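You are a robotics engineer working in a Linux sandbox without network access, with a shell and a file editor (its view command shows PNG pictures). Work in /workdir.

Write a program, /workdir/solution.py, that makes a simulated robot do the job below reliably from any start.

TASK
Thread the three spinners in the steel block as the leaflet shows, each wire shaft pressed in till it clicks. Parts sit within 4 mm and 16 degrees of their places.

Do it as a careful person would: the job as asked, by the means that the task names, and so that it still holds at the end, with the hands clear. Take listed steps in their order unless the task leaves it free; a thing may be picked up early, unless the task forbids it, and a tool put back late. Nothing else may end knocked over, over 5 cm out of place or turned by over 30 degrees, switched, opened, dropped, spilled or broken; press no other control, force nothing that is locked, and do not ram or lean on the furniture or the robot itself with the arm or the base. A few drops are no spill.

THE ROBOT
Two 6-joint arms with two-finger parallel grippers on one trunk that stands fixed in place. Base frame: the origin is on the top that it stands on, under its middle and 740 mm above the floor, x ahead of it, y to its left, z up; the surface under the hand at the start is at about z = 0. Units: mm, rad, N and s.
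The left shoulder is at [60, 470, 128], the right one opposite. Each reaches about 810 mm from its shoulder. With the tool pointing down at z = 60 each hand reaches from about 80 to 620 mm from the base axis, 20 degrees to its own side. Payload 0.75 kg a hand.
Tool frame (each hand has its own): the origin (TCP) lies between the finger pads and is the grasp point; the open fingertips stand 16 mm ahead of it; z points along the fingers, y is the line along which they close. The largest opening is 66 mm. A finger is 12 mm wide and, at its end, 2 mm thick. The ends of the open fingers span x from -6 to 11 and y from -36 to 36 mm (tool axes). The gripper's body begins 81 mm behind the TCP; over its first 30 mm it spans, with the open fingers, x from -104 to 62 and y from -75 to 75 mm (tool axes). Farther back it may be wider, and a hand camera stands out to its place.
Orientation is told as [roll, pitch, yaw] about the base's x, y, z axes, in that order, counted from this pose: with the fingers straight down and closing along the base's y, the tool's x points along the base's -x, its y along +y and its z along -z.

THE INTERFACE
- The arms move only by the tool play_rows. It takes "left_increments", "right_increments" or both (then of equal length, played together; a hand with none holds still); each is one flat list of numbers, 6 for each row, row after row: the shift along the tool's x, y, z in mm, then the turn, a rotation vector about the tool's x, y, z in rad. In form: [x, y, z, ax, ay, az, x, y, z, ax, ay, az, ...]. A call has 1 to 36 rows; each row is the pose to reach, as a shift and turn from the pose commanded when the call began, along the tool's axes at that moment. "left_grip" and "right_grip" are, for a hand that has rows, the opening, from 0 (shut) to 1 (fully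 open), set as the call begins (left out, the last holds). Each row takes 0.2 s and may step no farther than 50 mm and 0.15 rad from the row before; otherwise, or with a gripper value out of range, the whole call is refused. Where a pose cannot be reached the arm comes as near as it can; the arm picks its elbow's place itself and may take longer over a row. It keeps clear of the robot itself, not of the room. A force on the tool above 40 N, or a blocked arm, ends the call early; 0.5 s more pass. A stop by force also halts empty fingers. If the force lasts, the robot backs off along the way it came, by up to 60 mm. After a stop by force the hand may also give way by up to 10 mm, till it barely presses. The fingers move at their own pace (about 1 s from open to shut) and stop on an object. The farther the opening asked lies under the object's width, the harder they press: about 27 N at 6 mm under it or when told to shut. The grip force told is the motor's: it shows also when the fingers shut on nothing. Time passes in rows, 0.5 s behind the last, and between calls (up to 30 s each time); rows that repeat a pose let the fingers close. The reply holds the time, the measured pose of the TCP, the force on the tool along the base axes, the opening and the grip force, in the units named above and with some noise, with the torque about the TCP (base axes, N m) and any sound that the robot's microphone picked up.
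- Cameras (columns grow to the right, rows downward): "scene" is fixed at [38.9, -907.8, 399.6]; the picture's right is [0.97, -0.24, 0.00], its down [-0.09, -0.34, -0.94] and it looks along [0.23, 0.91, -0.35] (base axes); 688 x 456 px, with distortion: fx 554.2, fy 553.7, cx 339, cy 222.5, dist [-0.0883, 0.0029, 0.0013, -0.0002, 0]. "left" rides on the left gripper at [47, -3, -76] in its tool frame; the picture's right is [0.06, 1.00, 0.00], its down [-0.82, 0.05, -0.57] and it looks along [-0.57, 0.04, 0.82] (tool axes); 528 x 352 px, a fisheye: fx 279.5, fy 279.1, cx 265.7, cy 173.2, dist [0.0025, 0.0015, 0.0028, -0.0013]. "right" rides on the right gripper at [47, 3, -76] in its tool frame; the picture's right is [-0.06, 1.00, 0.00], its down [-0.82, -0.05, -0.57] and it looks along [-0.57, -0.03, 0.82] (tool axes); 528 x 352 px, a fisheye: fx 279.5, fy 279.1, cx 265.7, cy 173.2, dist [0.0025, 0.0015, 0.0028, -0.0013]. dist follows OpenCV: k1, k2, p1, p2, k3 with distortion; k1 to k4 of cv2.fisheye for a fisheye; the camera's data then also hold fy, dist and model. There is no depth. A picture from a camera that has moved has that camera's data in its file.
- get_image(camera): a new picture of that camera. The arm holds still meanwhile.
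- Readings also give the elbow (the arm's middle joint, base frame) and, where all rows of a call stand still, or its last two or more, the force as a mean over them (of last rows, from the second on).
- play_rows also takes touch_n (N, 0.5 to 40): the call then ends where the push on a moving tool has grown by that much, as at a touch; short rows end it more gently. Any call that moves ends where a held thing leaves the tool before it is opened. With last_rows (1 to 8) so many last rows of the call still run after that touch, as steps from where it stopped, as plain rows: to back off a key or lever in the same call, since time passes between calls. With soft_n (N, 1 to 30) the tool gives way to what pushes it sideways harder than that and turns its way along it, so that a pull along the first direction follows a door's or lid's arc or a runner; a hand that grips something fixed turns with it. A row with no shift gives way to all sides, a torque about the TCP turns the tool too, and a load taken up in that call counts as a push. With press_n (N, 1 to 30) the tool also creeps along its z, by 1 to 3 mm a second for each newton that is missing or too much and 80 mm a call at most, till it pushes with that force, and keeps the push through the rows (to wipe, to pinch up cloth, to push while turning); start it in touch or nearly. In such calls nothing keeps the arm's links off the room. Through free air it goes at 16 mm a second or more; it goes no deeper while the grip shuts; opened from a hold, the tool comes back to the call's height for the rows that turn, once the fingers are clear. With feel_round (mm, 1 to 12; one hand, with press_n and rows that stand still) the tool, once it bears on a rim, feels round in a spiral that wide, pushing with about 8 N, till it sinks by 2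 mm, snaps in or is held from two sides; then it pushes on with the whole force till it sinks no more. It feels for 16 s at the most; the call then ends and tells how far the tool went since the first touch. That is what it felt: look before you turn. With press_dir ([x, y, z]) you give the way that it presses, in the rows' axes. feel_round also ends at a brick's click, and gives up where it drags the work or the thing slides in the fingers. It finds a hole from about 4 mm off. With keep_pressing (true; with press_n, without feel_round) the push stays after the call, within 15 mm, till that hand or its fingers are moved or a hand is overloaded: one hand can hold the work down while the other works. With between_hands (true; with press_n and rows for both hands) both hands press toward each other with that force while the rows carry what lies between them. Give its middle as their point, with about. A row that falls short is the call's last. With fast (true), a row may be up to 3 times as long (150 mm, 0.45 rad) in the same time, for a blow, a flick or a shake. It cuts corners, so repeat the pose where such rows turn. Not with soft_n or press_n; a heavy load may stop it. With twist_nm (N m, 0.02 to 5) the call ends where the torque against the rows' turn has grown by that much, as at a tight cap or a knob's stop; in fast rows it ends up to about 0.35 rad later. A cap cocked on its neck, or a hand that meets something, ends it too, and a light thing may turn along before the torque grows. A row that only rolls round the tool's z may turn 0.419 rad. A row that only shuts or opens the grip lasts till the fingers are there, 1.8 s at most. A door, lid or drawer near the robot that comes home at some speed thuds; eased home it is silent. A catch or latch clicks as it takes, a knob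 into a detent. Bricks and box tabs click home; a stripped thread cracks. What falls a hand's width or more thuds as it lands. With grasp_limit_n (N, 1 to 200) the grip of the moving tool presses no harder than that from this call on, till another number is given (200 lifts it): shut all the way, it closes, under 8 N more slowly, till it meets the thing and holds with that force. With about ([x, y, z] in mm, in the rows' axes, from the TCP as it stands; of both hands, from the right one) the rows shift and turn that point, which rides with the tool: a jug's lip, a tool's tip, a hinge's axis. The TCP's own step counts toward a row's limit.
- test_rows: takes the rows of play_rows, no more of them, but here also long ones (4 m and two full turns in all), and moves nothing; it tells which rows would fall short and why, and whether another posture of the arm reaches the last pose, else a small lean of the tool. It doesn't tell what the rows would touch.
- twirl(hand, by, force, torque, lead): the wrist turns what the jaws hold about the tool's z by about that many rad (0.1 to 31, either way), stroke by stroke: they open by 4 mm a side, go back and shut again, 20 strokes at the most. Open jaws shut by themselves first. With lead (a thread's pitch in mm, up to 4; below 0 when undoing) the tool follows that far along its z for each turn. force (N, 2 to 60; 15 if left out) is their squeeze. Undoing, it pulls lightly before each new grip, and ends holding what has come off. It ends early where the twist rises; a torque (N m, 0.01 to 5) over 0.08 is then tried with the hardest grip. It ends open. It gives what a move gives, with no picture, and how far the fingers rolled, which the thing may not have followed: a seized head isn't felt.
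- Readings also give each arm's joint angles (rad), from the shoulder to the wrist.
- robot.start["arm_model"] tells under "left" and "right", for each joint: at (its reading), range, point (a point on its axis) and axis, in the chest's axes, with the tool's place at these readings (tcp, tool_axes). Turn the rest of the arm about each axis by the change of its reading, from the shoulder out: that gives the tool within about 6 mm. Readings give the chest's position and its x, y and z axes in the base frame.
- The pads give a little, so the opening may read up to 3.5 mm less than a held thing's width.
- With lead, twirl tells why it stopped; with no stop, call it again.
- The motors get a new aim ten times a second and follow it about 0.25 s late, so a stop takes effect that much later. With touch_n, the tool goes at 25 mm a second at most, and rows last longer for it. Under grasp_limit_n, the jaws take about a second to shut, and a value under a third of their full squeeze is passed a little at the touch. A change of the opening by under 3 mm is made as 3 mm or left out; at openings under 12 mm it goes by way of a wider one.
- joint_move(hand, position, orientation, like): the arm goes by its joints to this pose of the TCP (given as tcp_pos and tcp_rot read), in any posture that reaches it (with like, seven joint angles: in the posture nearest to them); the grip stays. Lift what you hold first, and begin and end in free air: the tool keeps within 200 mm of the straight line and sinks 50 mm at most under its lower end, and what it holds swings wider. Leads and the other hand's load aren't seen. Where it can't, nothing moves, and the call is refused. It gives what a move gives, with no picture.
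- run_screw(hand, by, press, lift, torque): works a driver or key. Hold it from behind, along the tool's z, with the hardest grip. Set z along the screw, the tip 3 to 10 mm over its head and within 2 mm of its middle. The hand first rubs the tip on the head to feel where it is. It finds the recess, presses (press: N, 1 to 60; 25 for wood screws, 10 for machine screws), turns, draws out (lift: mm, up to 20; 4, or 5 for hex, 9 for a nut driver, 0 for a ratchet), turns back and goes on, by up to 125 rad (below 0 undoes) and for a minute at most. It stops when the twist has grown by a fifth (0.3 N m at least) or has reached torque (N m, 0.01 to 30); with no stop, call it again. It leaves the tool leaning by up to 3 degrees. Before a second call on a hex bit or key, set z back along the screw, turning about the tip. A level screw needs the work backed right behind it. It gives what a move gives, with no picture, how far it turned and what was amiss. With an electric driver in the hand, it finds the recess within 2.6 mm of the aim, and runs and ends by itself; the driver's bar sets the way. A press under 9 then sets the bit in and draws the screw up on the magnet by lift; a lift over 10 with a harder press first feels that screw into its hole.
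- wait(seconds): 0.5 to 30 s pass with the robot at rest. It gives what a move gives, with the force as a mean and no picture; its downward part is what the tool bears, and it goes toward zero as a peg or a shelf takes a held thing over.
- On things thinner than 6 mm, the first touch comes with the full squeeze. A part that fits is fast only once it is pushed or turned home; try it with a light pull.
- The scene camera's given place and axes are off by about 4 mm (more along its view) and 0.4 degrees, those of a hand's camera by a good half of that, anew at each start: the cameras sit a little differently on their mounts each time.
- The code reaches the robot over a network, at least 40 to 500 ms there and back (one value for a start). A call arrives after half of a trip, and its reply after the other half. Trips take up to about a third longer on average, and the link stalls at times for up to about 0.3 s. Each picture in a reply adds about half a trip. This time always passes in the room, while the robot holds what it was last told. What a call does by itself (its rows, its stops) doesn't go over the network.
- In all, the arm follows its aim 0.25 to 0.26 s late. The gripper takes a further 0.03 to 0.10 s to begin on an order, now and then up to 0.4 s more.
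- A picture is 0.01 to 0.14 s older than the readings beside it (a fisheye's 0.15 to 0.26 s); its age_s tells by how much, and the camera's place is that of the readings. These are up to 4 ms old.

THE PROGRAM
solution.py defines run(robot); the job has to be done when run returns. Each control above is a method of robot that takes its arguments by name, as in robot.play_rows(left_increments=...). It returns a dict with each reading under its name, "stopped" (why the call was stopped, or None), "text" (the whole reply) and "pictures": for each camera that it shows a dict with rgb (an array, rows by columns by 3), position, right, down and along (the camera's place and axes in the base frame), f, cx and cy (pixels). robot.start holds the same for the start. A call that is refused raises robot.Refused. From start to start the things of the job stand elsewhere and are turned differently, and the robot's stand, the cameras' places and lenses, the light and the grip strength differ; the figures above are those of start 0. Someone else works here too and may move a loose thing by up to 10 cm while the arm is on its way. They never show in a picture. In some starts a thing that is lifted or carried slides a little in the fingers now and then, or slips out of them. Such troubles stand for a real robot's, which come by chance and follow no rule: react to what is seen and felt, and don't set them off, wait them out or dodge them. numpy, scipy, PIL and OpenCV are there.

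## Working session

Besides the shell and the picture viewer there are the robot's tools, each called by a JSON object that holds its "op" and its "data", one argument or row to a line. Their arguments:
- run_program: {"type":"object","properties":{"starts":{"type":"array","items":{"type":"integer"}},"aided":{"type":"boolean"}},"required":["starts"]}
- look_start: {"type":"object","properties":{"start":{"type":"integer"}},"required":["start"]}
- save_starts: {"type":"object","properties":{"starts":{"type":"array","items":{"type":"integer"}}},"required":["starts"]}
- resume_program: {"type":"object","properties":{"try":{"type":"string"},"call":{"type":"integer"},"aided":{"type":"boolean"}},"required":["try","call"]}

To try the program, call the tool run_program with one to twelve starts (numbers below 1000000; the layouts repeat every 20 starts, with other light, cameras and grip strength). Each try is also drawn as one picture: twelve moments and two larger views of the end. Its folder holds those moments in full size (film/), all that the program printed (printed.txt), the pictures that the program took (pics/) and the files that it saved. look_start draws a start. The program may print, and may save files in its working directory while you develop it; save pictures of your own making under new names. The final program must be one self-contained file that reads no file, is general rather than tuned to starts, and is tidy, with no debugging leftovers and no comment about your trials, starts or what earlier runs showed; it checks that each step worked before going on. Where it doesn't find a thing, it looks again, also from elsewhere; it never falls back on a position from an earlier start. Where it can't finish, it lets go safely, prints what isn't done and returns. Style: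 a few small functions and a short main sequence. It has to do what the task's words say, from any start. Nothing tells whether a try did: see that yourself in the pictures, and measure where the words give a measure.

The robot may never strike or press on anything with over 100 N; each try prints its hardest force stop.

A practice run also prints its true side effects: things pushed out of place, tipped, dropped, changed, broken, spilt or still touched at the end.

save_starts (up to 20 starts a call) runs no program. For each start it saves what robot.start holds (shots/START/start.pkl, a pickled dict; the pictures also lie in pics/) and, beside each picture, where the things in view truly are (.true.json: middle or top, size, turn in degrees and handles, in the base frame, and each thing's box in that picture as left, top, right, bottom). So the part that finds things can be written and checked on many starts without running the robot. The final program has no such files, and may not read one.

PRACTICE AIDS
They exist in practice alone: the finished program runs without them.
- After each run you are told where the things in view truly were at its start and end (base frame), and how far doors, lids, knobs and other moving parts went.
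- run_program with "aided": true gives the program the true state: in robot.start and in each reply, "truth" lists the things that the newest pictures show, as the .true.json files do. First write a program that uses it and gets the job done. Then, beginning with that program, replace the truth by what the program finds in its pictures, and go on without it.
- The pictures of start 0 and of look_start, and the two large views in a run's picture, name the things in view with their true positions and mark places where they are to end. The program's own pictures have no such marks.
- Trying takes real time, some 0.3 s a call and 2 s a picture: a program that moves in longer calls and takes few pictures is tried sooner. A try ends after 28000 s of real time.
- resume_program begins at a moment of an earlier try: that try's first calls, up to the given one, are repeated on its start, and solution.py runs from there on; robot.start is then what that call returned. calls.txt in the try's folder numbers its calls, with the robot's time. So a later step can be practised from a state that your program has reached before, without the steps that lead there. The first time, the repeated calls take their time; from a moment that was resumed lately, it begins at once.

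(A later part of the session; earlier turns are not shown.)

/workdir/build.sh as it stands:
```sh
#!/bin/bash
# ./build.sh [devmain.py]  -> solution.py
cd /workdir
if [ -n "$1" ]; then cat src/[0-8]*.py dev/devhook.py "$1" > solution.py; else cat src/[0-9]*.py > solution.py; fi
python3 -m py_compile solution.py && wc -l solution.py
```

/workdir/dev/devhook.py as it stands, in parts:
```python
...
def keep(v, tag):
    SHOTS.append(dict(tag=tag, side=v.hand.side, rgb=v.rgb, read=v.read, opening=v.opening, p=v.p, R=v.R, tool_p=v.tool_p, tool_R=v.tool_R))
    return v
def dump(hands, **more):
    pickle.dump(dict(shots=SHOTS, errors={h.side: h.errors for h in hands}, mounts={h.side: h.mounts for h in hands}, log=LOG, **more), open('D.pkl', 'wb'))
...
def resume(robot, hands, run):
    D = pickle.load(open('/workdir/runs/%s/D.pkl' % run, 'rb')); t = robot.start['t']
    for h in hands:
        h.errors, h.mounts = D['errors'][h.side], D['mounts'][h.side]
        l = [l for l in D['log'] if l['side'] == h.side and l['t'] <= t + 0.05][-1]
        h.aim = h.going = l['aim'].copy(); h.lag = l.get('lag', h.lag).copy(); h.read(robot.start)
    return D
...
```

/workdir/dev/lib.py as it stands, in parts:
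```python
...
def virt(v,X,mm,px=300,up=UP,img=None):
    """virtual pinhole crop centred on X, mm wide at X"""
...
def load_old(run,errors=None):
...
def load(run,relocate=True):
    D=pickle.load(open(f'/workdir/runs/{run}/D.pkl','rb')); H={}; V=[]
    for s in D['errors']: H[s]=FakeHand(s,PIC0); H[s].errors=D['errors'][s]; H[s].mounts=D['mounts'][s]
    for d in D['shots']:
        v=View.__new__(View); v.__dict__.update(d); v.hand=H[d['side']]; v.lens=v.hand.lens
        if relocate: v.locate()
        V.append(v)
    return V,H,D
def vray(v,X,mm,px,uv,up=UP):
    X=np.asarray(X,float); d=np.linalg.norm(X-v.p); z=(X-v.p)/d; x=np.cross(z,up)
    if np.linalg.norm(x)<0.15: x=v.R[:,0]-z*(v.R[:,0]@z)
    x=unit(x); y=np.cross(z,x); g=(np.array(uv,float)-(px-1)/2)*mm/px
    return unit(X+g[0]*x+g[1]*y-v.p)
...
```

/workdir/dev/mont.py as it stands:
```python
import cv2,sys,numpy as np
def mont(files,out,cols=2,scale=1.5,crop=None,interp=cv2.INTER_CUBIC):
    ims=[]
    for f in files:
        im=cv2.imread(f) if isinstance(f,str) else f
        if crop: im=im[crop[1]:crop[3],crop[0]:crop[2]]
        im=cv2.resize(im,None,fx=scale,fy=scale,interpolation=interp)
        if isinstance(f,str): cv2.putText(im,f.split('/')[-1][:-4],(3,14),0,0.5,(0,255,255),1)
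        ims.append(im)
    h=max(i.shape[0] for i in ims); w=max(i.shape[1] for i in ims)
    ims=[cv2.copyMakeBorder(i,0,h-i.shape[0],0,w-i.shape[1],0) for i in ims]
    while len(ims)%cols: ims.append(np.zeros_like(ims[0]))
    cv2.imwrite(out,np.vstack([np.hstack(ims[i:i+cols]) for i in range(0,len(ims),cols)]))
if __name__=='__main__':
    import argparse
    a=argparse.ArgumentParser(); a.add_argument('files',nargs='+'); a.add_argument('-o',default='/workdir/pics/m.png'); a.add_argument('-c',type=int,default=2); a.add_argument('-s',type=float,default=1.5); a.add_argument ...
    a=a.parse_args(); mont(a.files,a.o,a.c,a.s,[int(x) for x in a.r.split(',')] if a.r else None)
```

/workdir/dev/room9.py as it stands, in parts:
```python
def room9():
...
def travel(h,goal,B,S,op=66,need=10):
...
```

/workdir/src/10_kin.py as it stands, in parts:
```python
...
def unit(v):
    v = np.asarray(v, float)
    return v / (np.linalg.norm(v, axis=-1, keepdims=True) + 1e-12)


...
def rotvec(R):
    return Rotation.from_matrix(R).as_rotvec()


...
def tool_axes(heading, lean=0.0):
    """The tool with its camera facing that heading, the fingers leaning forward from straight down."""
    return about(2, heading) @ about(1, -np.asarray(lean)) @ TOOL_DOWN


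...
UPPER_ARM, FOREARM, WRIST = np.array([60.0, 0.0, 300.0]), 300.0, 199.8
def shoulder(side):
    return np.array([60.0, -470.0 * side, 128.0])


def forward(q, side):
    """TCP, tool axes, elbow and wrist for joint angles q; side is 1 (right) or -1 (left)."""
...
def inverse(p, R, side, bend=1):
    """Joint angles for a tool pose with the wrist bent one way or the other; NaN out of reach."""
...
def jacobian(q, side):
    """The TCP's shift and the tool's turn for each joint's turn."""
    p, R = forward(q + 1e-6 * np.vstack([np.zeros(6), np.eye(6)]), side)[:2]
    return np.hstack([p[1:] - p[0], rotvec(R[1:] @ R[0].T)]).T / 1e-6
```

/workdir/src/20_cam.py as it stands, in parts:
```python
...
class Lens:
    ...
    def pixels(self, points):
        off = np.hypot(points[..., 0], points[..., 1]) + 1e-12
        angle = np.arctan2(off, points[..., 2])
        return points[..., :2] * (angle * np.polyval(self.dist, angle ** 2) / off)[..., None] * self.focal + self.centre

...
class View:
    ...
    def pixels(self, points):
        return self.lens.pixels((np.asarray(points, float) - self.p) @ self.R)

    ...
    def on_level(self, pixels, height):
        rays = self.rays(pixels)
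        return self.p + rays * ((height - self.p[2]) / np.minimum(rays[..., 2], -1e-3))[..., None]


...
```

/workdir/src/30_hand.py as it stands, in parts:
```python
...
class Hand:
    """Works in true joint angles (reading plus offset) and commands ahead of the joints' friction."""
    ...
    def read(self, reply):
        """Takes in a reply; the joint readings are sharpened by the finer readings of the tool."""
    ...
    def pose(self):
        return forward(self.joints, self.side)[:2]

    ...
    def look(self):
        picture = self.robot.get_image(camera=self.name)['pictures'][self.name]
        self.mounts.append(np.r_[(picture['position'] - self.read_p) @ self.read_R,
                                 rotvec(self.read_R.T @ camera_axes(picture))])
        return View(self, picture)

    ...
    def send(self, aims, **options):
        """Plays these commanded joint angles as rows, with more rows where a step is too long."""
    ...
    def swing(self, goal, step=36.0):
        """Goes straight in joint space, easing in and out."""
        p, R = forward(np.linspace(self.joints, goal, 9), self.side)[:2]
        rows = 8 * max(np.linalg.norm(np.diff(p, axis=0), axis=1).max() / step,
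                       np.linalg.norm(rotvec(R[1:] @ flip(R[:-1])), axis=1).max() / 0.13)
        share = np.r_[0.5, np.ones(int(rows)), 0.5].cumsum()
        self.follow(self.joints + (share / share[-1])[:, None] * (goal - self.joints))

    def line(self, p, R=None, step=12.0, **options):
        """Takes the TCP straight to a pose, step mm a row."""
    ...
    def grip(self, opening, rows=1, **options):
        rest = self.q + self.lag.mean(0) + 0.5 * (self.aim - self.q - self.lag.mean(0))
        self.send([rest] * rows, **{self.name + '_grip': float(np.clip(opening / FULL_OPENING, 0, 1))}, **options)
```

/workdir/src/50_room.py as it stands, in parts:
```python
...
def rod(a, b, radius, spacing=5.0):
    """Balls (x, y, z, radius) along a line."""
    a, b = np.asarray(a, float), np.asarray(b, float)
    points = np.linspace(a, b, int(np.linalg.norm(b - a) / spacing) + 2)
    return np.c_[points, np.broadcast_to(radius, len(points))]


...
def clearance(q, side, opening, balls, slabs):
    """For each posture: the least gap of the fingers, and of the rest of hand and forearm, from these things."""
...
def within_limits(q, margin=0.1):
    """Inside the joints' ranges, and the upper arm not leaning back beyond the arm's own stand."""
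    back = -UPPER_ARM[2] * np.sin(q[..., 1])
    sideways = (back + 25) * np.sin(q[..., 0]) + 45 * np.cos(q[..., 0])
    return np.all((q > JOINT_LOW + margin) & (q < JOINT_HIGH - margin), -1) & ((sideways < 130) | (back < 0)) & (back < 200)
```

{"op": "resume_program", "data": {
  "try": "018_start9",
  "call": 37
}}

```text
start 9: the program crashed; ended at 67 s after 6 calls; force stops 0; side effects: ws block is still touched; picture: runs/020_start9/film.png
truly, at the start (base frame, mm): steel threading block middle [331.0, -10.0, 11.0], turned 166.0 degrees; spinner skirt middle [266.0, 299.0, 36.0], turned -100.0 degrees; brass bullet weight middle [303.0, 200.0, 25.0], turned 59.0 degrees; spinner bead middle [232.0, -376.0, 26.0], turned -96.0 degrees; spinner bead middle [241.0, -284.0, 26.0], turned -96.0 degrees; spinner blade middle [340.0, -329.0, 17.0], turned 2.0 degrees; spinner bead middle [290.0, -312.0, 26.0], turned -96.0 degrees; spinner skirt middle [350.0, 166.0, 41.0], turned -83.0 degrees; brass bullet weight middle [342.0, 354.0, 7.0], turned 177.0 degrees; spinner bead middle [286.0, -358.0, 26.0], turned -96.0 degrees; spinner blade middle [430.0, -370.0, 9.0], turned 58.0 degrees; spinner bead middle [246.0, -238.0, 26.0], turned -96.0 degrees; spinner skirt middle [378.0, 410.0, 12.0], turned -26.0 degrees; brass bullet weight middle [354.0, 287.0, 25.0], turned 12.0 degrees; spinner bead middle [295.0, -267.0, 26.0], turned -96.0 degrees; spinner blade middle [281.0, -387.0, 17.0], turned 143.0 degrees
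truly, at the end (base frame, mm): steel threading block middle [331.0, -10.0, 11.0], turned 166.0 degrees; spinner skirt middle [265.0, 300.0, 36.0], turned -100.0 degrees; brass bullet weight middle [302.0, 201.0, 25.0], turned 60.0 degrees; spinner bead middle [232.0, -376.0, 26.0], turned -96.0 degrees; spinner bead middle [241.0, -284.0, 26.0], turned -96.0 degrees; spinner blade middle [340.0, -329.0, 17.0], turned 2.0 degrees; spinner bead middle [290.0, -312.0, 26.0], turned -96.0 degrees; spinner skirt middle [349.0, 167.0, 41.0], turned -83.0 degrees; brass bullet weight middle [342.0, 354.0, 7.0], turned 177.0 degrees; spinner bead middle [286.0, -358.0, 26.0], turned -96.0 degrees; spinner bead middle [246.0, -238.0, 26.0], turned -96.0 degrees; spinner skirt middle [378.0, 410.0, 12.0], turned -26.0 degrees; brass bullet weight middle [353.0, 288.0, 25.0], turned 13.0 degrees; spinner bead middle [295.0, -267.0, 26.0], turned -96.0 degrees; spinner blade middle [281.0, -387.0, 17.0], turned 143.0 degrees; spinner bead middle [236.0, -330.0, 26.0], turned -96.0 degrees
start [330.01  -5.87  54.64] [0. 0. 0.] F [0.5, -4.2, 8.1] [0.37, 0.2, -0.03] 6.5 30.7 []
[ -3.08   5.19 -11.04]
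F5 [329.49  -5.16  54.04] [0.43 0.2  0.4 ] F [-1.5, 2.2, 9.2] [-0.41, -0.14, 0.01] 6.5 31.2 []
[ -6.29  10.62 -21.85]
F10 [328.23  -3.86  52.62] [0.95 0.54 0.25] F [4.3, -8.5, 14.7] [0.08, 0.21, 0.0] 6.5 31.5 []
[ -9.64  16.27 -32.41]
F15 [327.71  -3.23  51.79] [1.07 0.67 0.18] F [5.3, -14.0, 14.4] [-0.46, -0.34, -0.06] 6.5 31.0 []
[-13.11  22.15 -42.73]
F20 [324.01   3.28  40.16] [3.26 1.88 0.1 ] F [4.9, -10.5, 15.9] [-0.53, -0.27, 0.02] 6.5 31.0 []
[-16.7   28.23 -52.8 ]
F25 [323.52   4.06  38.91] [3.49 1.97 0.05] F [8.8, -16.6, 18.3] [-0.47, -0.15, 0.02] 6.5 30.9 []
[-20.41  34.51 -62.61]
Traceback (most recent call last):
  File "solution.py", line 555, in run
    L.send([aim]*4); say('F%d'%F)
    ~~~~~~^^^^^^^^^
  File "solution.py", line 249, in send
    raise Stopped(self.reply['stopped'])
<run_path>.Stopped: stopped in row 4 (left hand): the held thing left the tool; the commanded pose is now the measured one
```

```bash
cd /workdir/dev && ls ../runs/020_start9/film; cat ../runs/020_start9/calls.txt | tail -8; python3 - <<'E'
import cv2,glob
from mont import mont
im=cv2.imread('../runs/020_start9/film.png'); cv2.imwrite('../pics/m.png',cv2.resize(im[600:],None,fx=1.3,fy=1.3))
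E
```

```text
00_57s.png
01_57s.png
02_57s.png
03_62s.png
04_62s.png
05_62s.png
06_62s.png
07_62s.png
08_62s.png
09_67s.png
10_67s.png
11_67s.png
36 56.6 s play_rows
37 58.4 s play_rows
38 59.8 s play_rows
39 61.1 s play_rows
40 62.5 s play_rows
41 63.9 s play_rows
42 65.3 s play_rows
43 66.8 s play_rows
```

View /workdir/pics/m.png

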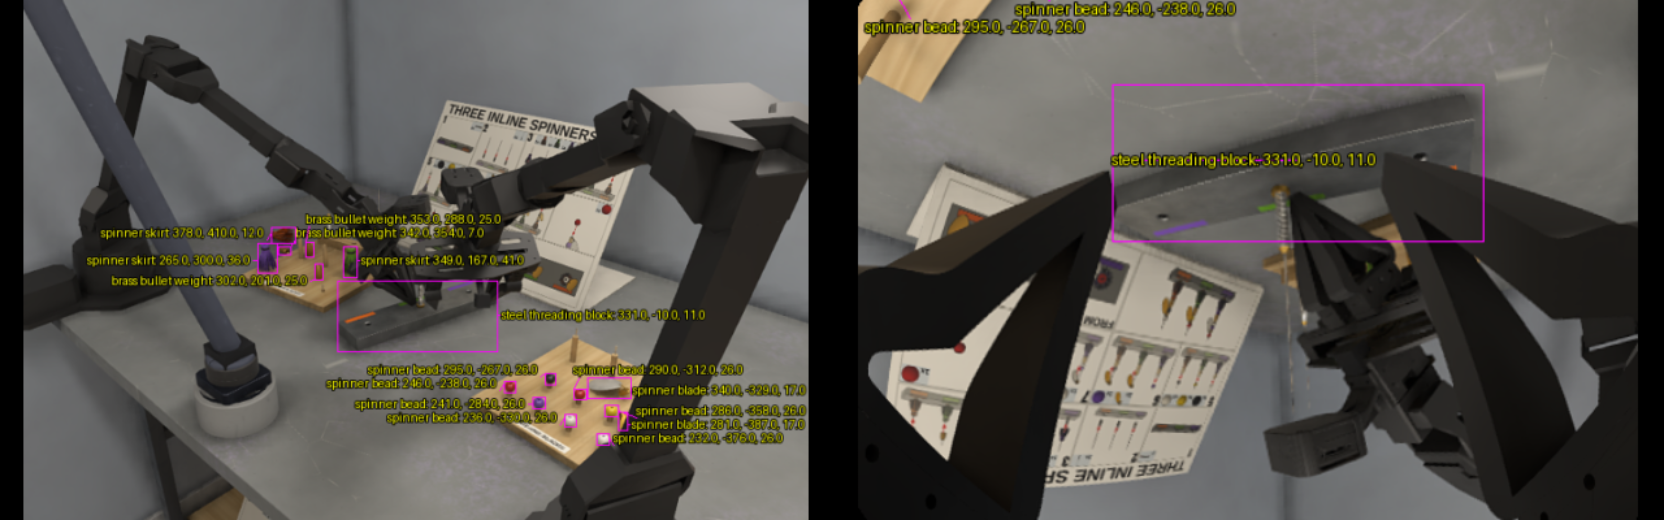

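```bash
cd /workdir && cat dev/room9.py > dev/m5.py; cat >> dev/m5.py <<'E'
def run(robot):
    L,R=Hand(robot,'left'),Hand(robot,'right'); rad=np.radians
    resume(robot,(L,R),'018_start9'); Rt=L.pose[1]
    def say(t): print(t,L.pose[0],np.degrees(rotvec(L.pose[1]@Rt.T)),'F',L.reply['left_force'],L.opening,[l for l in L.reply['text'].split('\n') if not l.startswith(('left','right','t:','chest'))])
    try:
        say('start'); L.grip(16,4); p=np.array([330.3,-6.1,21.4+2+2.5+2])-Rt@[8,0,16]
        L.line(p,Rt,step=3); say('low'); L.grip(0,6); say('shut'); keep(L.look(),'in'); keep(R.look(),'side')
        p0,R0=forward(L.aim,-1)[:2]; base=L.aim.copy(); fwd=unit(Rt[:,2]*[1,1,0])
        for d in (4,8,12,16,20,25,30,35,40):
            aim=inverse(p0-[0,0,d]-0.2*d*fwd,R0,-1)
            L.send([(aim+L.aim)/2]+[aim]*3); say('d%d'%d)
            if 'click' in L.reply['text']: print(L.reply.keys()); break
        keep(L.look(),'in'); keep(R.look(),'side')
        L.send([(aim+base)/2,base,base,base]); say('back')
        L.grip(30,5); say('open'); keep(L.look(),'in'); keep(R.look(),'side')
        p=L.pose[0]; L.line(p-Rt[:,2]*30,Rt); L.line(p-Rt[:,2]*30+[0,0,100],Rt); keep(L.look(),'in')
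    finally: dump((L,R))
E
./build.sh dev/m5.py
```

```text
562 solution.py
```

{"op": "resume_program", "data": {
  "try": "018_start9",
  "call": 37
}}

```text
start 9: the program ran to its end; ended at 85 s after 23 calls; force stops 0; side effects: none; picture: runs/021_start9/film.png
truly, at the start (base frame, mm): steel threading block middle [331.0, -10.0, 11.0], turned 166.0 degrees; spinner skirt middle [266.0, 299.0, 36.0], turned -100.0 degrees; brass bullet weight middle [303.0, 200.0, 25.0], turned 59.0 degrees; spinner bead middle [232.0, -376.0, 26.0], turned -96.0 degrees; spinner bead middle [241.0, -284.0, 26.0], turned -96.0 degrees; spinner blade middle [340.0, -329.0, 17.0], turned 2.0 degrees; spinner bead middle [290.0, -312.0, 26.0], turned -96.0 degrees; spinner skirt middle [350.0, 166.0, 41.0], turned -83.0 degrees; brass bullet weight middle [342.0, 354.0, 7.0], turned 177.0 degrees; spinner bead middle [286.0, -358.0, 26.0], turned -96.0 degrees; spinner blade middle [430.0, -370.0, 9.0], turned 58.0 degrees; spinner bead middle [246.0, -238.0, 26.0], turned -96.0 degrees; spinner skirt middle [378.0, 410.0, 12.0], turned -26.0 degrees; brass bullet weight middle [354.0, 287.0, 25.0], turned 12.0 degrees; spinner bead middle [295.0, -267.0, 26.0], turned -96.0 degrees; spinner blade middle [281.0, -387.0, 17.0], turned 143.0 degrees
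truly, at the end (base frame, mm): steel threading block middle [331.0, -9.0, 11.0], turned 166.0 degrees; spinner skirt middle [265.0, 300.0, 36.0], turned -100.0 degrees; brass bullet weight middle [302.0, 201.0, 25.0], turned 60.0 degrees; spinner bead middle [232.0, -376.0, 26.0], turned -96.0 degrees; spinner bead middle [241.0, -284.0, 26.0], turned -96.0 degrees; spinner blade middle [340.0, -329.0, 17.0], turned 2.0 degrees; spinner bead middle [290.0, -312.0, 26.0], turned -96.0 degrees; spinner skirt middle [349.0, 167.0, 41.0], turned -83.0 degrees; brass bullet weight middle [342.0, 354.0, 7.0], turned 177.0 degrees; spinner bead middle [286.0, -358.0, 26.0], turned -96.0 degrees; spinner bead middle [246.0, -238.0, 26.0], turned -96.0 degrees; spinner skirt middle [378.0, 410.0, 12.0], turned -26.0 degrees; brass bullet weight middle [353.0, 288.0, 25.0], turned 13.0 degrees; spinner bead middle [295.0, -267.0, 26.0], turned -96.0 degrees; spinner blade middle [281.0, -387.0, 17.0], turned 143.0 degrees; spinner bead middle [236.0, -330.0, 26.0], turned -96.0 degrees
start [330.01  -5.87  54.64] [0. 0. 0.] F [0.5, -4.2, 8.1] 6.5 []
low [327.59  -1.69  43.56] [0.22 0.47 0.31] F [2.0, -2.0, 5.0] 16.3 []
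shut [327.56  -1.6   43.52] [0.01 0.83 0.26] F [-2.0, 1.3, 4.2] 6.5 []
d4 [327.71  -1.94  43.38] [-0.22  0.68  0.19] F [0.2, -1.5, 6.9] 6.5 []
d8 [327.75  -2.25  43.31] [-0.7   0.49  0.25] F [0.8, 0.0, 11.8] 6.5 []
d12 [327.75  -2.32  43.24] [-1.13  0.24  0.2 ] F [0.0, 0.5, 13.2] 6.5 []
d16 [327.73  -2.4   42.99] [-1.53  0.02  0.16] F [-1.2, 1.7, 16.5] 6.5 []
d20 [327.72  -2.63  42.81] [-1.73 -0.53  0.08] F [-0.8, 5.4, 18.5] 6.1 []
d25 [327.87  -2.8   42.48] [-2.18 -0.73  0.19] F [-3.1, 7.5, 22.7] 6.5 []
d30 [327.76  -2.4   41.31] [-2.4  -1.03 -0.12] F [-5.5, 10.9, 25.5] 6.5 ['heard: snap']
d35 [327.78  -2.56  41.09] [-2.95 -1.26 -0.11] F [-7.2, 14.1, 30.3] 6.5 []
d40 [327.85  -2.64  40.96] [-3.31 -1.45 -0.16] F [-8.9, 17.8, 34.2] 6.5 []
back [327.47  -2.23  41.9 ] [-0.22 -0.01 -0.01] F [-0.1, 1.9, -0.4] 6.5 []
open [326.27  -1.78  41.49] [-0.08  0.55  0.16] F [0.6, -2.0, 1.0] 30.3 []
```

```bash
cd /workdir/dev
cat > v1.py <<'E'
from lib import *
np.set_printoptions(precision=3)
for run in ('021_start9','020_start9'):
    V,H,D=load(run)
    L=[l for l in D['log'] if l['side']==-1]
    for l in L[2:15]:
        J=jacobian(l['q'],-1); print((l['aim']-l['q'])*1000, -J.T@np.r_[l['F'][:3]/1000,l['F'][3:]], l['F'])
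V,H,D=load('021_start9')
ims=[]
for v in V:
    if v.tag=='side': ims.append(virt(v,np.array([330.3,-6.1,35]),60,300)[0])
    else: ims.append(virt(v,np.array([330.3,-6.1,35]),60,300)[0])
mont(ims,'../pics/m.png',4,1)
E
python3 v1.py
```

```text
[ -0.301 -12.089  -1.928  -3.855  -8.818   8.402] [ 0.136  0.227 -2.111 -0.035 -0.848 -0.046] [-4.1   7.6   0.9  -0.31 -0.12  0.02]
[ -0.256  -4.019   3.287   2.236 -10.691   2.912] [ 0.456  2.585  2.4   -0.046  0.714 -0.071] [ 2.   -2.    5.    0.29  0.22  0.05]
[  2.889 -11.52   -1.6   -35.388  -6.107  35.135] [-0.616  1.963  0.696  0.01   0.058  0.052] [-2.    1.3   4.2   0.17  0.03 -0.02]
[  3.049  -6.38    3.047 -36.783 -11.129  37.695] [-0.392  3.297  2.444  0.046  0.527  0.084] [ 0.2  -1.5   6.9   0.53  0.25 -0.08]
[  2.902  -0.193   3.993 -37.194  -9.359  36.233] [ 0.32   5.974  4.017  0.065  1.136  0.064] [ 0.8   0.   11.8   0.46  0.22 -0.06]
[  2.994   6.619   3.933 -39.08   -7.404  38.773] [ 0.096  6.681  4.272  0.06   1.219  0.07 ] [ 0.    0.5  13.2   0.47  0.19 -0.04]
[  3.101  13.025   4.293 -41.823  -6.337  41.997] [-0.178  8.314  4.919  0.052  1.392  0.085] [-1.2   1.7  16.5   0.5   0.22 -0.07]
[ 0.777 19.334  5.176 -6.1   -5.442 10.349] [ 1.077  9.155  4.656  0.006  1.27  -0.03 ] [-0.8   5.4  18.5   0.46  0.32 -0.01]
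[ 0.554 27.035  6.954  4.663 -6.371 -2.429] [  0.477  11.112   5.132   0.102   1.336   0.093] [-3.1   7.5  22.7   0.6   0.29 -0.09]
[ 1.63  34.476  7.145 -5.933 -8.197 14.503] [  0.275  12.332   4.819   0.126   1.203   0.125] [-5.5  10.9  25.5   0.59  0.22 -0.08]
[ 1.879 43.039  6.866 -6.981 -6.11  14.656] [  0.331  14.53    5.27    0.154   1.293   0.153] [-7.2  14.1  30.3   0.72  0.26 -0.09]
[ 2.256 51.788  8.565 -4.241 -9.36  12.483] [  0.595  16.331   5.371   0.13    1.334   0.12 ] [-8.9  17.8  34.2   0.73  0.25 -0.03]
[ -0.542 -14.555  -8.86   -2.05   14.937  10.431] [ 0.497  0.262 -0.093  0.072  0.321  0.03 ] [-0.1   1.9  -0.4  -0.5  -0.37  0.03]
[ -3.418   6.186  10.652  10.383   6.466 -14.284] [-0.107  5.303  3.049 -0.086  1.238 -0.06 ] [-1.5   2.2   9.2  -0.41 -0.14  0.01]
[-3.437 16.663 18.443  1.047 13.469 -3.493] [-0.256  8.553  8.432 -0.158  3.178 -0.094] [ 4.3  -8.5  14.7   0.08  0.21  0.  ]
[-3.02  27.066 24.6   -5.591 30.122  3.678] [-1.327  9.5   10.765 -0.056  4.669  0.093] [  5.3  -14.    14.4   -0.46  -0.34  -0.06]
[-2.817 26.925 24.959 -9.231 22.259  8.847] [-0.48  10.138 10.263 -0.121  4.36  -0.029] [  4.9  -10.5   15.9   -0.53  -0.27   0.02]
[-2.856 36.432 31.503 -9.439 38.006 10.262] [-0.275 11.928 13.444 -0.172  5.68  -0.075] [  8.8  -16.6   18.3   -0.47  -0.15   0.02]
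[-5.752 53.127 37.189 -4.545 35.795  0.346] [-0.487  0.349 -0.001 -0.002 -0.234  0.042] [-1.    0.    1.3   0.29  0.11 -0.02]
```

View /workdir/pics/m.png

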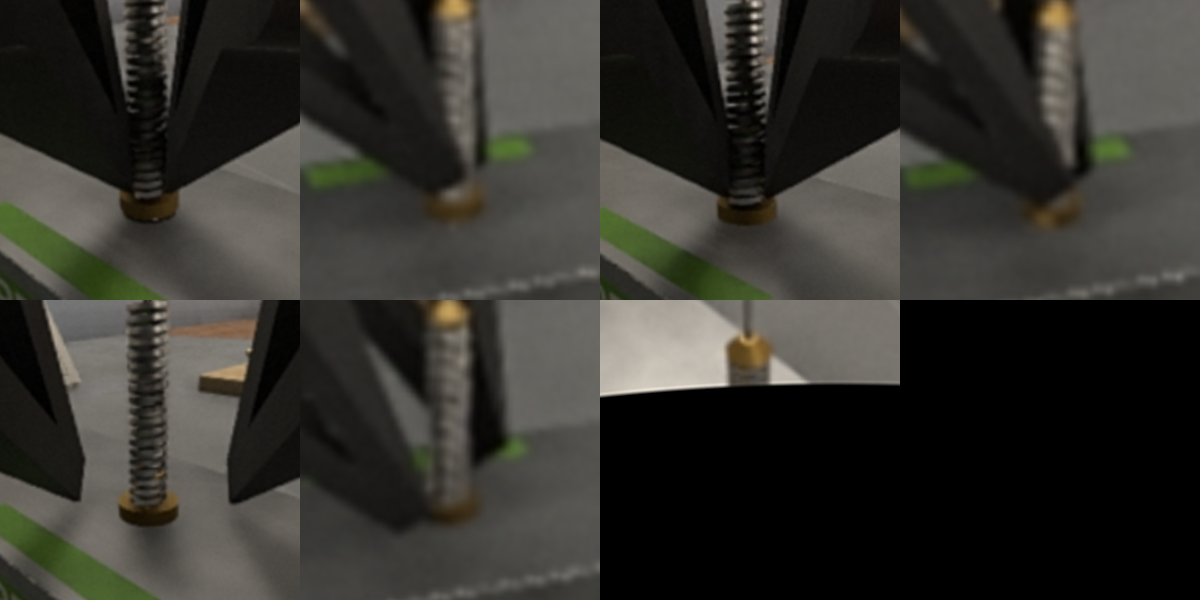

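```bash
cd /workdir/dev
cat > v1.py <<'E'
from lib import *
def things(s):
    T={}
    for c in ('left','right','scene'):
        d=json.load(open(f'../shots/{s}/pics/000_{c}.true.json'))
        for x in (d if isinstance(d,list) else d['things']): T[(x['name'],tuple(x['centre']))]=x
    return list(T.values())
if __name__=='__main__':
  for s in range(20):
    T=things(s); b=[x for x in T if 'block' in x['name']][0]; a=np.radians(b['yaw']); c=np.array(b['centre'][:2])
    out=[]
    for side in (-1,1):
        worst=[]
        for k in (-1,0,1):
            X=np.r_[c+95*k*np.array([np.cos(a),np.sin(a)]),190]; d=X-shoulder(side)
            for lean in range(-30,91,5):
                Rt=tool_axes(np.arctan2(d[1],d[0]),np.radians(lean)); w=X-Rt@[2,0,10]-WRIST*Rt[:,2]-shoulder(side)
                if np.linalg.norm(w)<590: break
            worst.append((int(np.hypot(*d[:2])),lean))
        out.append(max(worst))
    print(s,c,b['yaw'],out,'blades',[(int(x['centre'][0]),int(x['centre'][1]),int(x['centre'][2]),x['tilt']) for x in T if 'blade' in x['name']])
E
python3 v1.py; cp v1.py truth.py
```

```text
0 [ 308.   65.] 4.0 [(525, 5), (640, 35)] blades [(451, -315, 8, 120), (382, -240, 17, 45), (362, -445, 5, 45)]
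1 [345. -17.] -66.0 [(658, 35), (593, 20)] blades [(366, -393, 9, 60), (460, -356, 7, 61), (385, -197, 9, 60)]
2 [ 313.   48.] -23.0 [(571, 15), (589, 20)] blades [(334, -238, 9, 60), (341, -295, 9, 60), (302, -108, 5, 45)]
3 [302.  -6.] -135.0 [(570, 15), (614, 25)] blades [(346, -216, 20, 120), (394, -266, 17, 45), (451, -163, 8, 120)]
4 [319. -45.] 140.0 [(664, 40), (520, 0)] blades [(365, -281, 11, 30), (375, -196, 9, 60), (276, -219, 17, 45)]
5 [ 241.  111.] 164.0 [(471, -10), (618, 25)] blades [(347, -162, 9, 60), (304, -317, 12, 33), (247, -172, 17, 45)]
6 [250. -11.] 176.0 [(564, 15), (534, 5)] blades [(282, -259, 17, 45), (259, -142, 17, 45), (203, -319, 17, 45)]
7 [ 308.   54.] -165.0 [(518, 0), (645, 35)] blades [(405, -298, 5, 45), (333, -222, 17, 45), (390, -185, 16, 42)]
8 [ 317.   50.] 13.0 [(530, 5), (644, 35)] blades [(175, -112, 5, 45), (403, -327, 8, 120), (241, -131, 9, 60)]
9 [331. -10.] 166.0 [(620, 30), (568, 15)] blades [(340, -329, 17, 45), (430, -370, 9, 60), (281, -387, 17, 45)]
10 [ 393.   45.] 74.0 [(600, 25), (704, 50)] blades [(482, -229, 8, 120), (418, -324, 9, 60), (462, -186, 9, 60)]
11 [259. -56.] -155.0 [(577, 15), (536, 5)] blades [(360, -348, 17, 45), (246, -403, 5, 45), (348, -212, 17, 45)]
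12 [ 281.   22.] 123.0 [(593, 20), (596, 20)] blades [(410, -198, 6, 55), (339, -369, 5, 45), (261, -329, 9, 60)]
13 [ 340.   44.] -23.0 [(591, 20), (602, 25)] blades [(299, -235, 17, 45), (419, -164, 5, 45), (307, -82, 15, 57)]
14 [304. -25.] 165.0 [(618, 25), (538, 5)] blades [(466, -210, 5, 45), (358, -329, 17, 45), (358, -171, 9, 60)]
15 [ 346.   19.] 146.0 [(622, 30), (580, 20)] blades [(450, -173, 5, 45), (415, -227, 17, 45), (235, -166, 9, 60)]
16 [289. -59.] 178.0 [(623, 30), (520, 0)] blades [(431, -269, 11, 30), (273, -393, 9, 60), (337, -358, 11, 30)]
17 [344. -17.] 14.0 [(597, 20), (606, 25)] blades [(139, -165, 5, 45), (444, -301, 8, 120), (302, -167, 17, 46)]
18 [365. -14.] -115.0 [(628, 30), (642, 35)] blades [(460, -438, 8, 120), (327, -375, 12, 31), (345, -184, 12, 33)]
19 [ 258.   12.] -43.0 [(587, 20), (561, 15)] blades [(300, -345, 17, 45), (234, -406, 5, 45), (338, -151, 9, 60)]
```

```bash
cd /workdir/dev && cat > v1.py <<'E'
from lib import *
cal=pickle.load(open('cal.pkl','rb'))
V,H=load_old('../runs/007_start9',cal[9][0]); V=[v for v in V if v.tag=='far']
for h in H.values():
    G=np.array([cv2.cvtColor(v.rgb,cv2.COLOR_RGB2GRAY) for v in V if v.hand is h]); h.m=ndimage.binary_dilation(np.percentile(G,80,axis=0)<65,iterations=4)
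X=cal[9][1]; X=X[(X[:,2]>30)&(X[:,0]>420)&(abs(X[:,1])<250)]
for it in range(8):
    A=np.c_[X[:,1],X[:,2],np.ones(len(X))]; c=np.linalg.lstsq(A,X[:,0],rcond=None)[0]; r=abs(A@c-X[:,0]); X=X[r<max(1.5,3*np.median(r))]
ex=-unit([c[0],1,0]); n=unit([1,-c[0],-c[1]]); ey=np.cross(ex,n)*-1; ey*=-np.sign(ey[2])
res=0.28; O=np.array([c[2]+c[0]*235,235,0])-ey*305
G=O+np.arange(0,440,res)[None,:,None]*ex+np.arange(0,305,res)[:,None,None]*ey
acc=np.zeros(G.shape); W=np.zeros(G.shape[:2])
for v in V:
    u=v.pixels(G).astype(np.float32); im=cv2.remap(v.rgb,u[...,0],u[...,1],cv2.INTER_CUBIC)
    ok=cv2.remap((~v.hand.m).astype(np.uint8),u[...,0],u[...,1],cv2.INTER_NEAREST)>0
    d=G-v.p; r=np.linalg.norm(d,axis=-1); w=ok*((np.abs(d@n)/r**2)*200)**10
    acc+=im*w[...,None]; W+=w
out=(acc/(W[...,None]+1e-30))[...,::-1]*1.3; out=out+1.0*(out-cv2.GaussianBlur(out,(0,0),4))
cv2.imwrite('../pics/leaflet.png',np.clip(out,0,255).astype(np.uint8))
E
python3 v1.py
```

```text
(no output)
```

View /workdir/pics/leaflet.png

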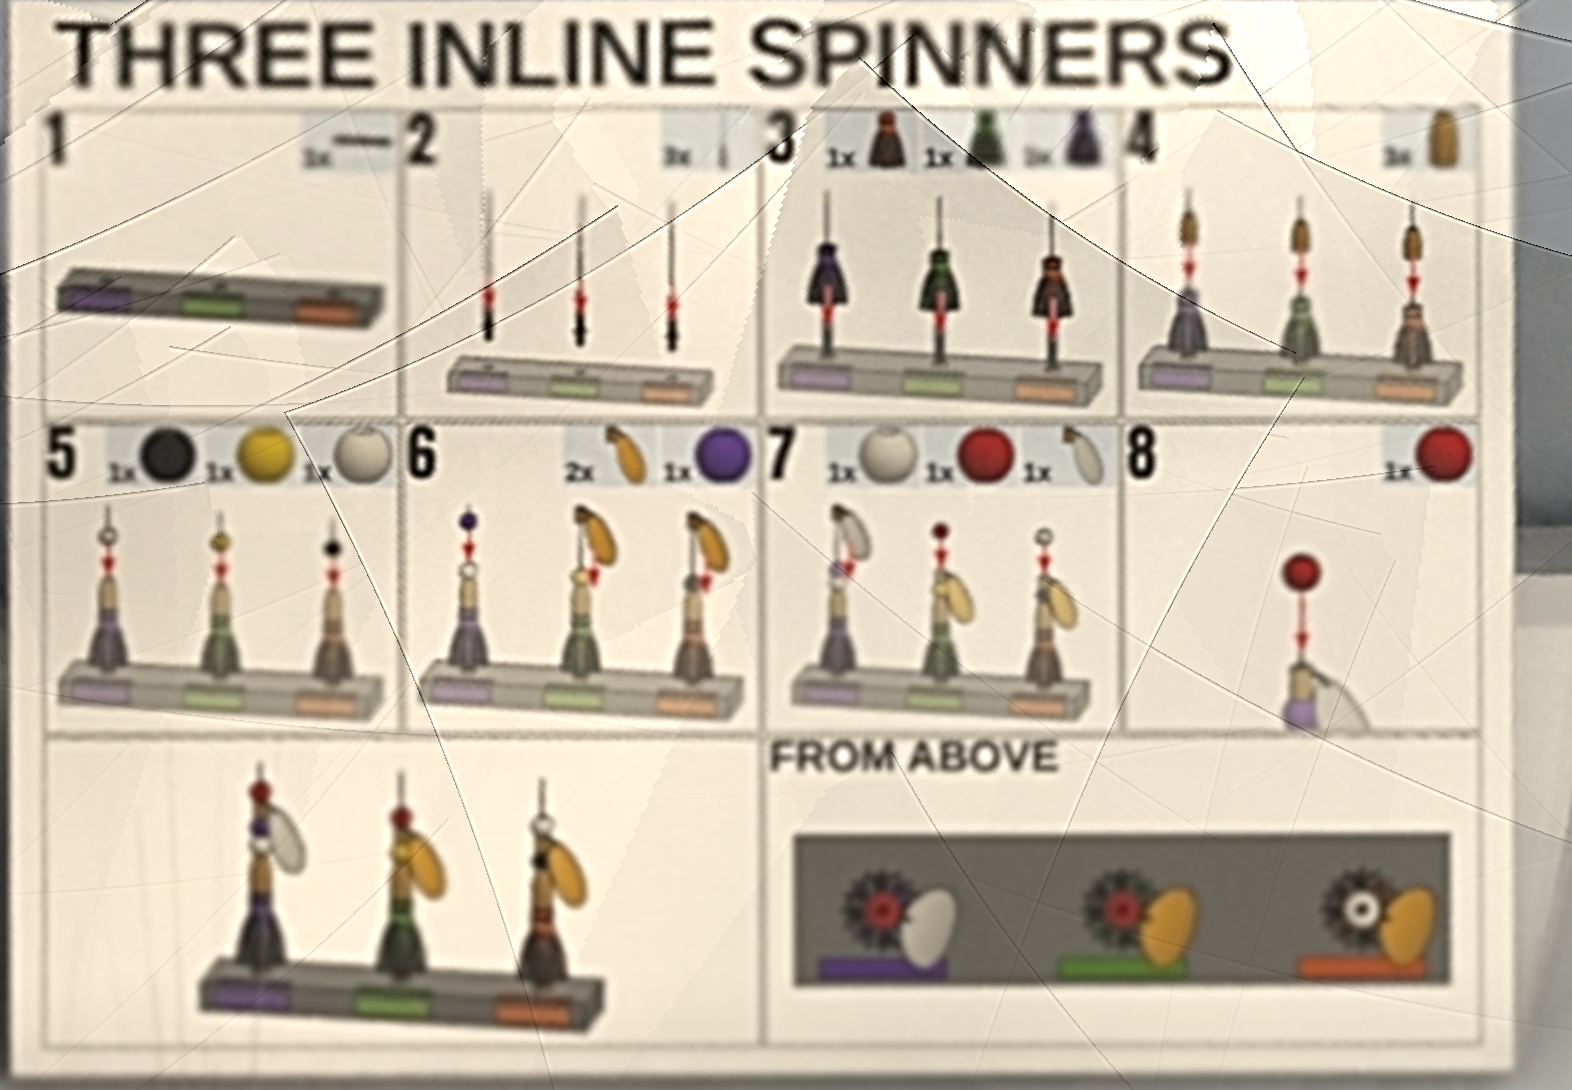

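```bash
cd /workdir/dev
cat > v1.py <<'E'
from lib import *
V,H,D=load('017_start9')
for tag,uv,z in (('skirt_up',(155,197),59),('weight_up',(158,197),37),('bead',(194,179),24.5)):
    v=[v for v in V if v.tag==tag][0]; print(tag,v.on_level(v.pixels(v.p+vray(v,v.X,50,350,uv)),z))
E
python3 v1.py; tail -4 ../runs/021_start9/calls.txt
cd ..; cat dev/room9.py > dev/m6.py; cat >> dev/m6.py <<'E'
def run(robot):
    L,R=Hand(robot,'left'),Hand(robot,'right'); rad=np.radians
    resume(robot,(L,R),'021_start9'); L.lag[:,[3,5]]=[[-4e-3]*2,[4e-3]*2]
    B,S=room9(); B=B[np.hypot(B[:,0]-426,B[:,1]-238)>1]; B=np.vstack([B,rod((330,-6,20),(330,-6,170),5)])
    TIP=np.array([330.6,-6.1,165.5])
    def say(h,t,p): print(t,h.pose[0]-p,'F',h.reply[h.name+'_force'],h.opening,[l for l in h.reply['text'].split('\n') if not l.startswith(('left','right','t:','chest'))])
    def job(h,o,G,head,lean,at,below,head2,op,tag,misses,deep):
        Rt=tool_axes(rad(head),rad(lean)); at=np.array(at,float); p=G-Rt@at
        h.grip(op,1); travel(h,inverse(p+[0,0,45],Rt,h.side),B,S,op)
        h.line(p+[0,0,8],Rt); h.line(p,Rt,step=4); keep(h.look(),tag+'pre'); h.grip(0,8); say(h,'shut',p); keep(h.look(),tag+'shut')
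        at=(G-h.pose[0])@h.pose[1]; at[1]=0
        h.line(h.pose[0]+[0,0,50],Rt,step=8); keep(h.look(),tag+'up'); h.line(p+[0,0,190],Rt,step=25)
        Rt=tool_axes(rad(head2),rad(lean)); p=TIP+[0,0,below]-Rt@at
        h.swing(inverse(p+[0,0,30],Rt,h.side))
        Ro=tool_axes(rad(55*o.side),rad(50)); travel(o,inverse(TIP-Ro@[-5,0,75],Ro,o.side),B,S)
        fwd=unit(Rt[:,2]*[1,1,0])
        for m in misses:
            h.line(p+[0,0,14]+fwd*m,Rt); h.line(p+[0,0,5]+fwd*m,Rt,step=3); say(h,'%s miss %g'%(tag,m),p+fwd*m)
            keep(h.look(),tag+'above'); keep(o.look(),tag+'obs')
            for z in (1,-3,-7): h.line(p+[0,0,z]+fwd*m,Rt,step=2,learn=z>0); say(h,' z%d'%z,p+fwd*m+[0,0,z])
            keep(h.look(),tag+'in'); keep(o.look(),tag+'obs')
        h.line(p+[0,0,-deep],Rt,step=3,learn=False); say(h,' deep',p+[0,0,-deep]); keep(h.look(),tag+'deep'); keep(o.look(),tag+'obs')
        p=h.pose[0]
        for d in (5,-5,0): h.line(p+fwd*d,Rt,step=3,learn=False); print(' wiggle',d,(h.pose[0]-p)@fwd)
        h.grip(op,6); say(h,' open',p); h.line(p-Rt[:,2]*40,Rt); keep(h.look(),tag+'free')
        travel(h,inverse(np.array([280,-300.*h.side,250]),tool_axes(0),h.side),B,S); keep(o.look(),tag+'obs')
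        travel(o,inverse(np.array([280,-300.*o.side,250]),tool_axes(0),o.side),B,S)
    try:
        R.line(R.pose[0]+[0,-60,80]); travel(R,inverse(np.array([280,-300.,250]),tool_axes(0),1),B,S)
        job(L,R,np.array([267.5,302.8,52]),10,25,[3,0,9],7,-55,36,'skirt',[0],22)
        job(L,R,np.array([304.5,203,26]),-15,25,[3,0,9],15,-55,30,'weight',[3,0],32)
        job(R,L,np.array([240.3,-281.3,25]),25,5,[3,0,10],6,60,26,'bead',[4.5,-3,1.5],20)
    finally: dump((L,R))
E

```

```text
skirt_up [ 263.81  302.56   59.  ]
weight_up [ 300.69  203.87   37.  ]
bead [ 242.4  -281.34   24.5 ]
57 79.2 s get_image
58 81.2 s play_rows
59 84.4 s play_rows
60 84.5 s get_image
```

```bash
cd /workdir && sed -i 's/267.5,302.8,52/263,303.4,52/; s/304.5,203,26/299.8,204.7,26/; s/240.3,-281.3,25/242.4,-281.3,25/' dev/m6.py && ./build.sh dev/m6.py && cd dev && python3 - <<'E'
from lib import *
exec(open('room9.py').read()); rad=np.radians
B,S=room9()
for side,G,head,lean,op in((-1,[263,303.4,52],10,25,36),(-1,[299.8,204.7,26],-15,25,30),(1,[242.4,-281.3,25],25,5,26),(-1,[330,-6,175],-55,25,20),(1,[330,-6,175],60,5,20)):
    Rt=tool_axes(rad(head),rad(lean)); p=G-Rt@[3,0,9]; q=inverse(p+np.array([[0,0,0],[0,0,45],[0,0,190 if G[2]<100 else 30]]),Rt,side); print(q,within_limits(q),clearance(q,side,op,B,S))
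E
```

```text
578 solution.py
[[ 0.99 -0.24  2.51 -0.58  0.79  1.56]
 [ 0.99 -0.35  2.42 -0.5   0.95  1.43]
 [ 0.99 -0.47  2.01 -0.4   1.43  1.19]] [ True False False] (array([ -2.85,   2.4 , 124.75]), array([ 48.61,  40.71,  10.59]))
[[ 1.    0.05  2.29 -0.58  0.55  1.2 ]
 [ 1.   -0.06  2.23 -0.46  0.69  1.05]
 [ 1.   -0.23  1.89 -0.31  1.17  0.81]] [ True  True  True] (array([  2.39,  17.4 ,  90.53]), array([  1.01,  41.79,  72.27]))
[[ 0.82 -0.12  2.42 -0.05  0.76  0.42]
 [ 0.82 -0.22  2.34 -0.04  0.95  0.41]
 [ 0.82 -0.37  1.96 -0.03  1.47  0.39]] [ True  True  True] (array([   4.14,   23.65,  125.8 ]), array([ 50.43,  66.55,  42.1 ]))
[[ 1.07  0.36  1.28 -0.05  1.07  0.13]
 [ 1.07  0.36  1.13 -0.05  1.22  0.12]
 [ 1.07  0.36  1.18 -0.05  1.16  0.12]] [ True  True  True] (array([ 140.5 ,  154.01,  149.03]), array([ 103.4,  103.4,  103.4]))
[[ 1.04  0.63  0.78  0.    1.65 -0.  ]
 [ 1.04  0.74  0.43  0.    1.89 -0.  ]
 [ 1.04  0.68  0.59  0.    1.79 -0.  ]] [ True  True  True] (array([ 135.23,  167.74,  163.36]), array([ 109.33,  154.16,  139.22]))
```

```bash
cd /workdir && sed -i 's/52\]),10,25/52]),45,25/' dev/m6.py && ./build.sh dev/m6.py
```

```text
578 solution.py
```

{"op": "resume_program", "data": {
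  "try": "021_start9",
  "call": 59
}}

```text
start 9: the program crashed; ended at 88 s after 1 calls; force stops 0; side effects: none; picture: runs/022_start9/film.png
truly, at the start (base frame, mm): steel threading block middle [331.0, -10.0, 11.0], turned 166.0 degrees; spinner skirt middle [266.0, 299.0, 36.0], turned -100.0 degrees; brass bullet weight middle [303.0, 200.0, 25.0], turned 59.0 degrees; spinner bead middle [232.0, -376.0, 26.0], turned -96.0 degrees; spinner bead middle [241.0, -284.0, 26.0], turned -96.0 degrees; spinner blade middle [340.0, -329.0, 17.0], turned 2.0 degrees; spinner bead middle [290.0, -312.0, 26.0], turned -96.0 degrees; spinner skirt middle [350.0, 166.0, 41.0], turned -83.0 degrees; brass bullet weight middle [342.0, 354.0, 7.0], turned 177.0 degrees; spinner bead middle [286.0, -358.0, 26.0], turned -96.0 degrees; spinner blade middle [430.0, -370.0, 9.0], turned 58.0 degrees; spinner bead middle [246.0, -238.0, 26.0], turned -96.0 degrees; spinner skirt middle [378.0, 410.0, 12.0], turned -26.0 degrees; brass bullet weight middle [354.0, 287.0, 25.0], turned 12.0 degrees; spinner bead middle [295.0, -267.0, 26.0], turned -96.0 degrees; spinner blade middle [281.0, -387.0, 17.0], turned 143.0 degrees
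truly, at the end (base frame, mm): steel threading block middle [331.0, -9.0, 11.0], turned 166.0 degrees; spinner skirt middle [265.0, 300.0, 36.0], turned -100.0 degrees; brass bullet weight middle [302.0, 201.0, 25.0], turned 60.0 degrees; spinner bead middle [232.0, -376.0, 26.0], turned -96.0 degrees; spinner bead middle [241.0, -284.0, 26.0], turned -96.0 degrees; spinner blade middle [340.0, -329.0, 17.0], turned 2.0 degrees; spinner bead middle [290.0, -312.0, 26.0], turned -96.0 degrees; spinner skirt middle [349.0, 167.0, 41.0], turned -83.0 degrees; brass bullet weight middle [342.0, 354.0, 7.0], turned 177.0 degrees; spinner bead middle [286.0, -358.0, 26.0], turned -96.0 degrees; spinner blade middle [430.0, -370.0, 9.0], turned 58.0 degrees; spinner bead middle [246.0, -238.0, 26.0], turned -96.0 degrees; spinner skirt middle [378.0, 410.0, 12.0], turned -26.0 degrees; brass bullet weight middle [353.0, 288.0, 25.0], turned 13.0 degrees; spinner bead middle [295.0, -267.0, 26.0], turned -96.0 degrees; spinner blade middle [281.0, -387.0, 17.0], turned 143.0 degrees
Traceback (most recent call last):
  File "solution.py", line 574, in run
    R.line(R.pose[0]+[0,-60,80]); travel(R,inverse(np.array([280,-300.,250]),tool_axes(0),1),B,S)
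                                  ~~~~~~^^^^^^^^^^^^^^^^^^^^^^^^^^^^^^^^^^^^^^^^^^^^^^^^^^^^^^^^^
  File "solution.py", line 545, in travel
    raise Stopped('no way')
<run_path>.Stopped: no way
```

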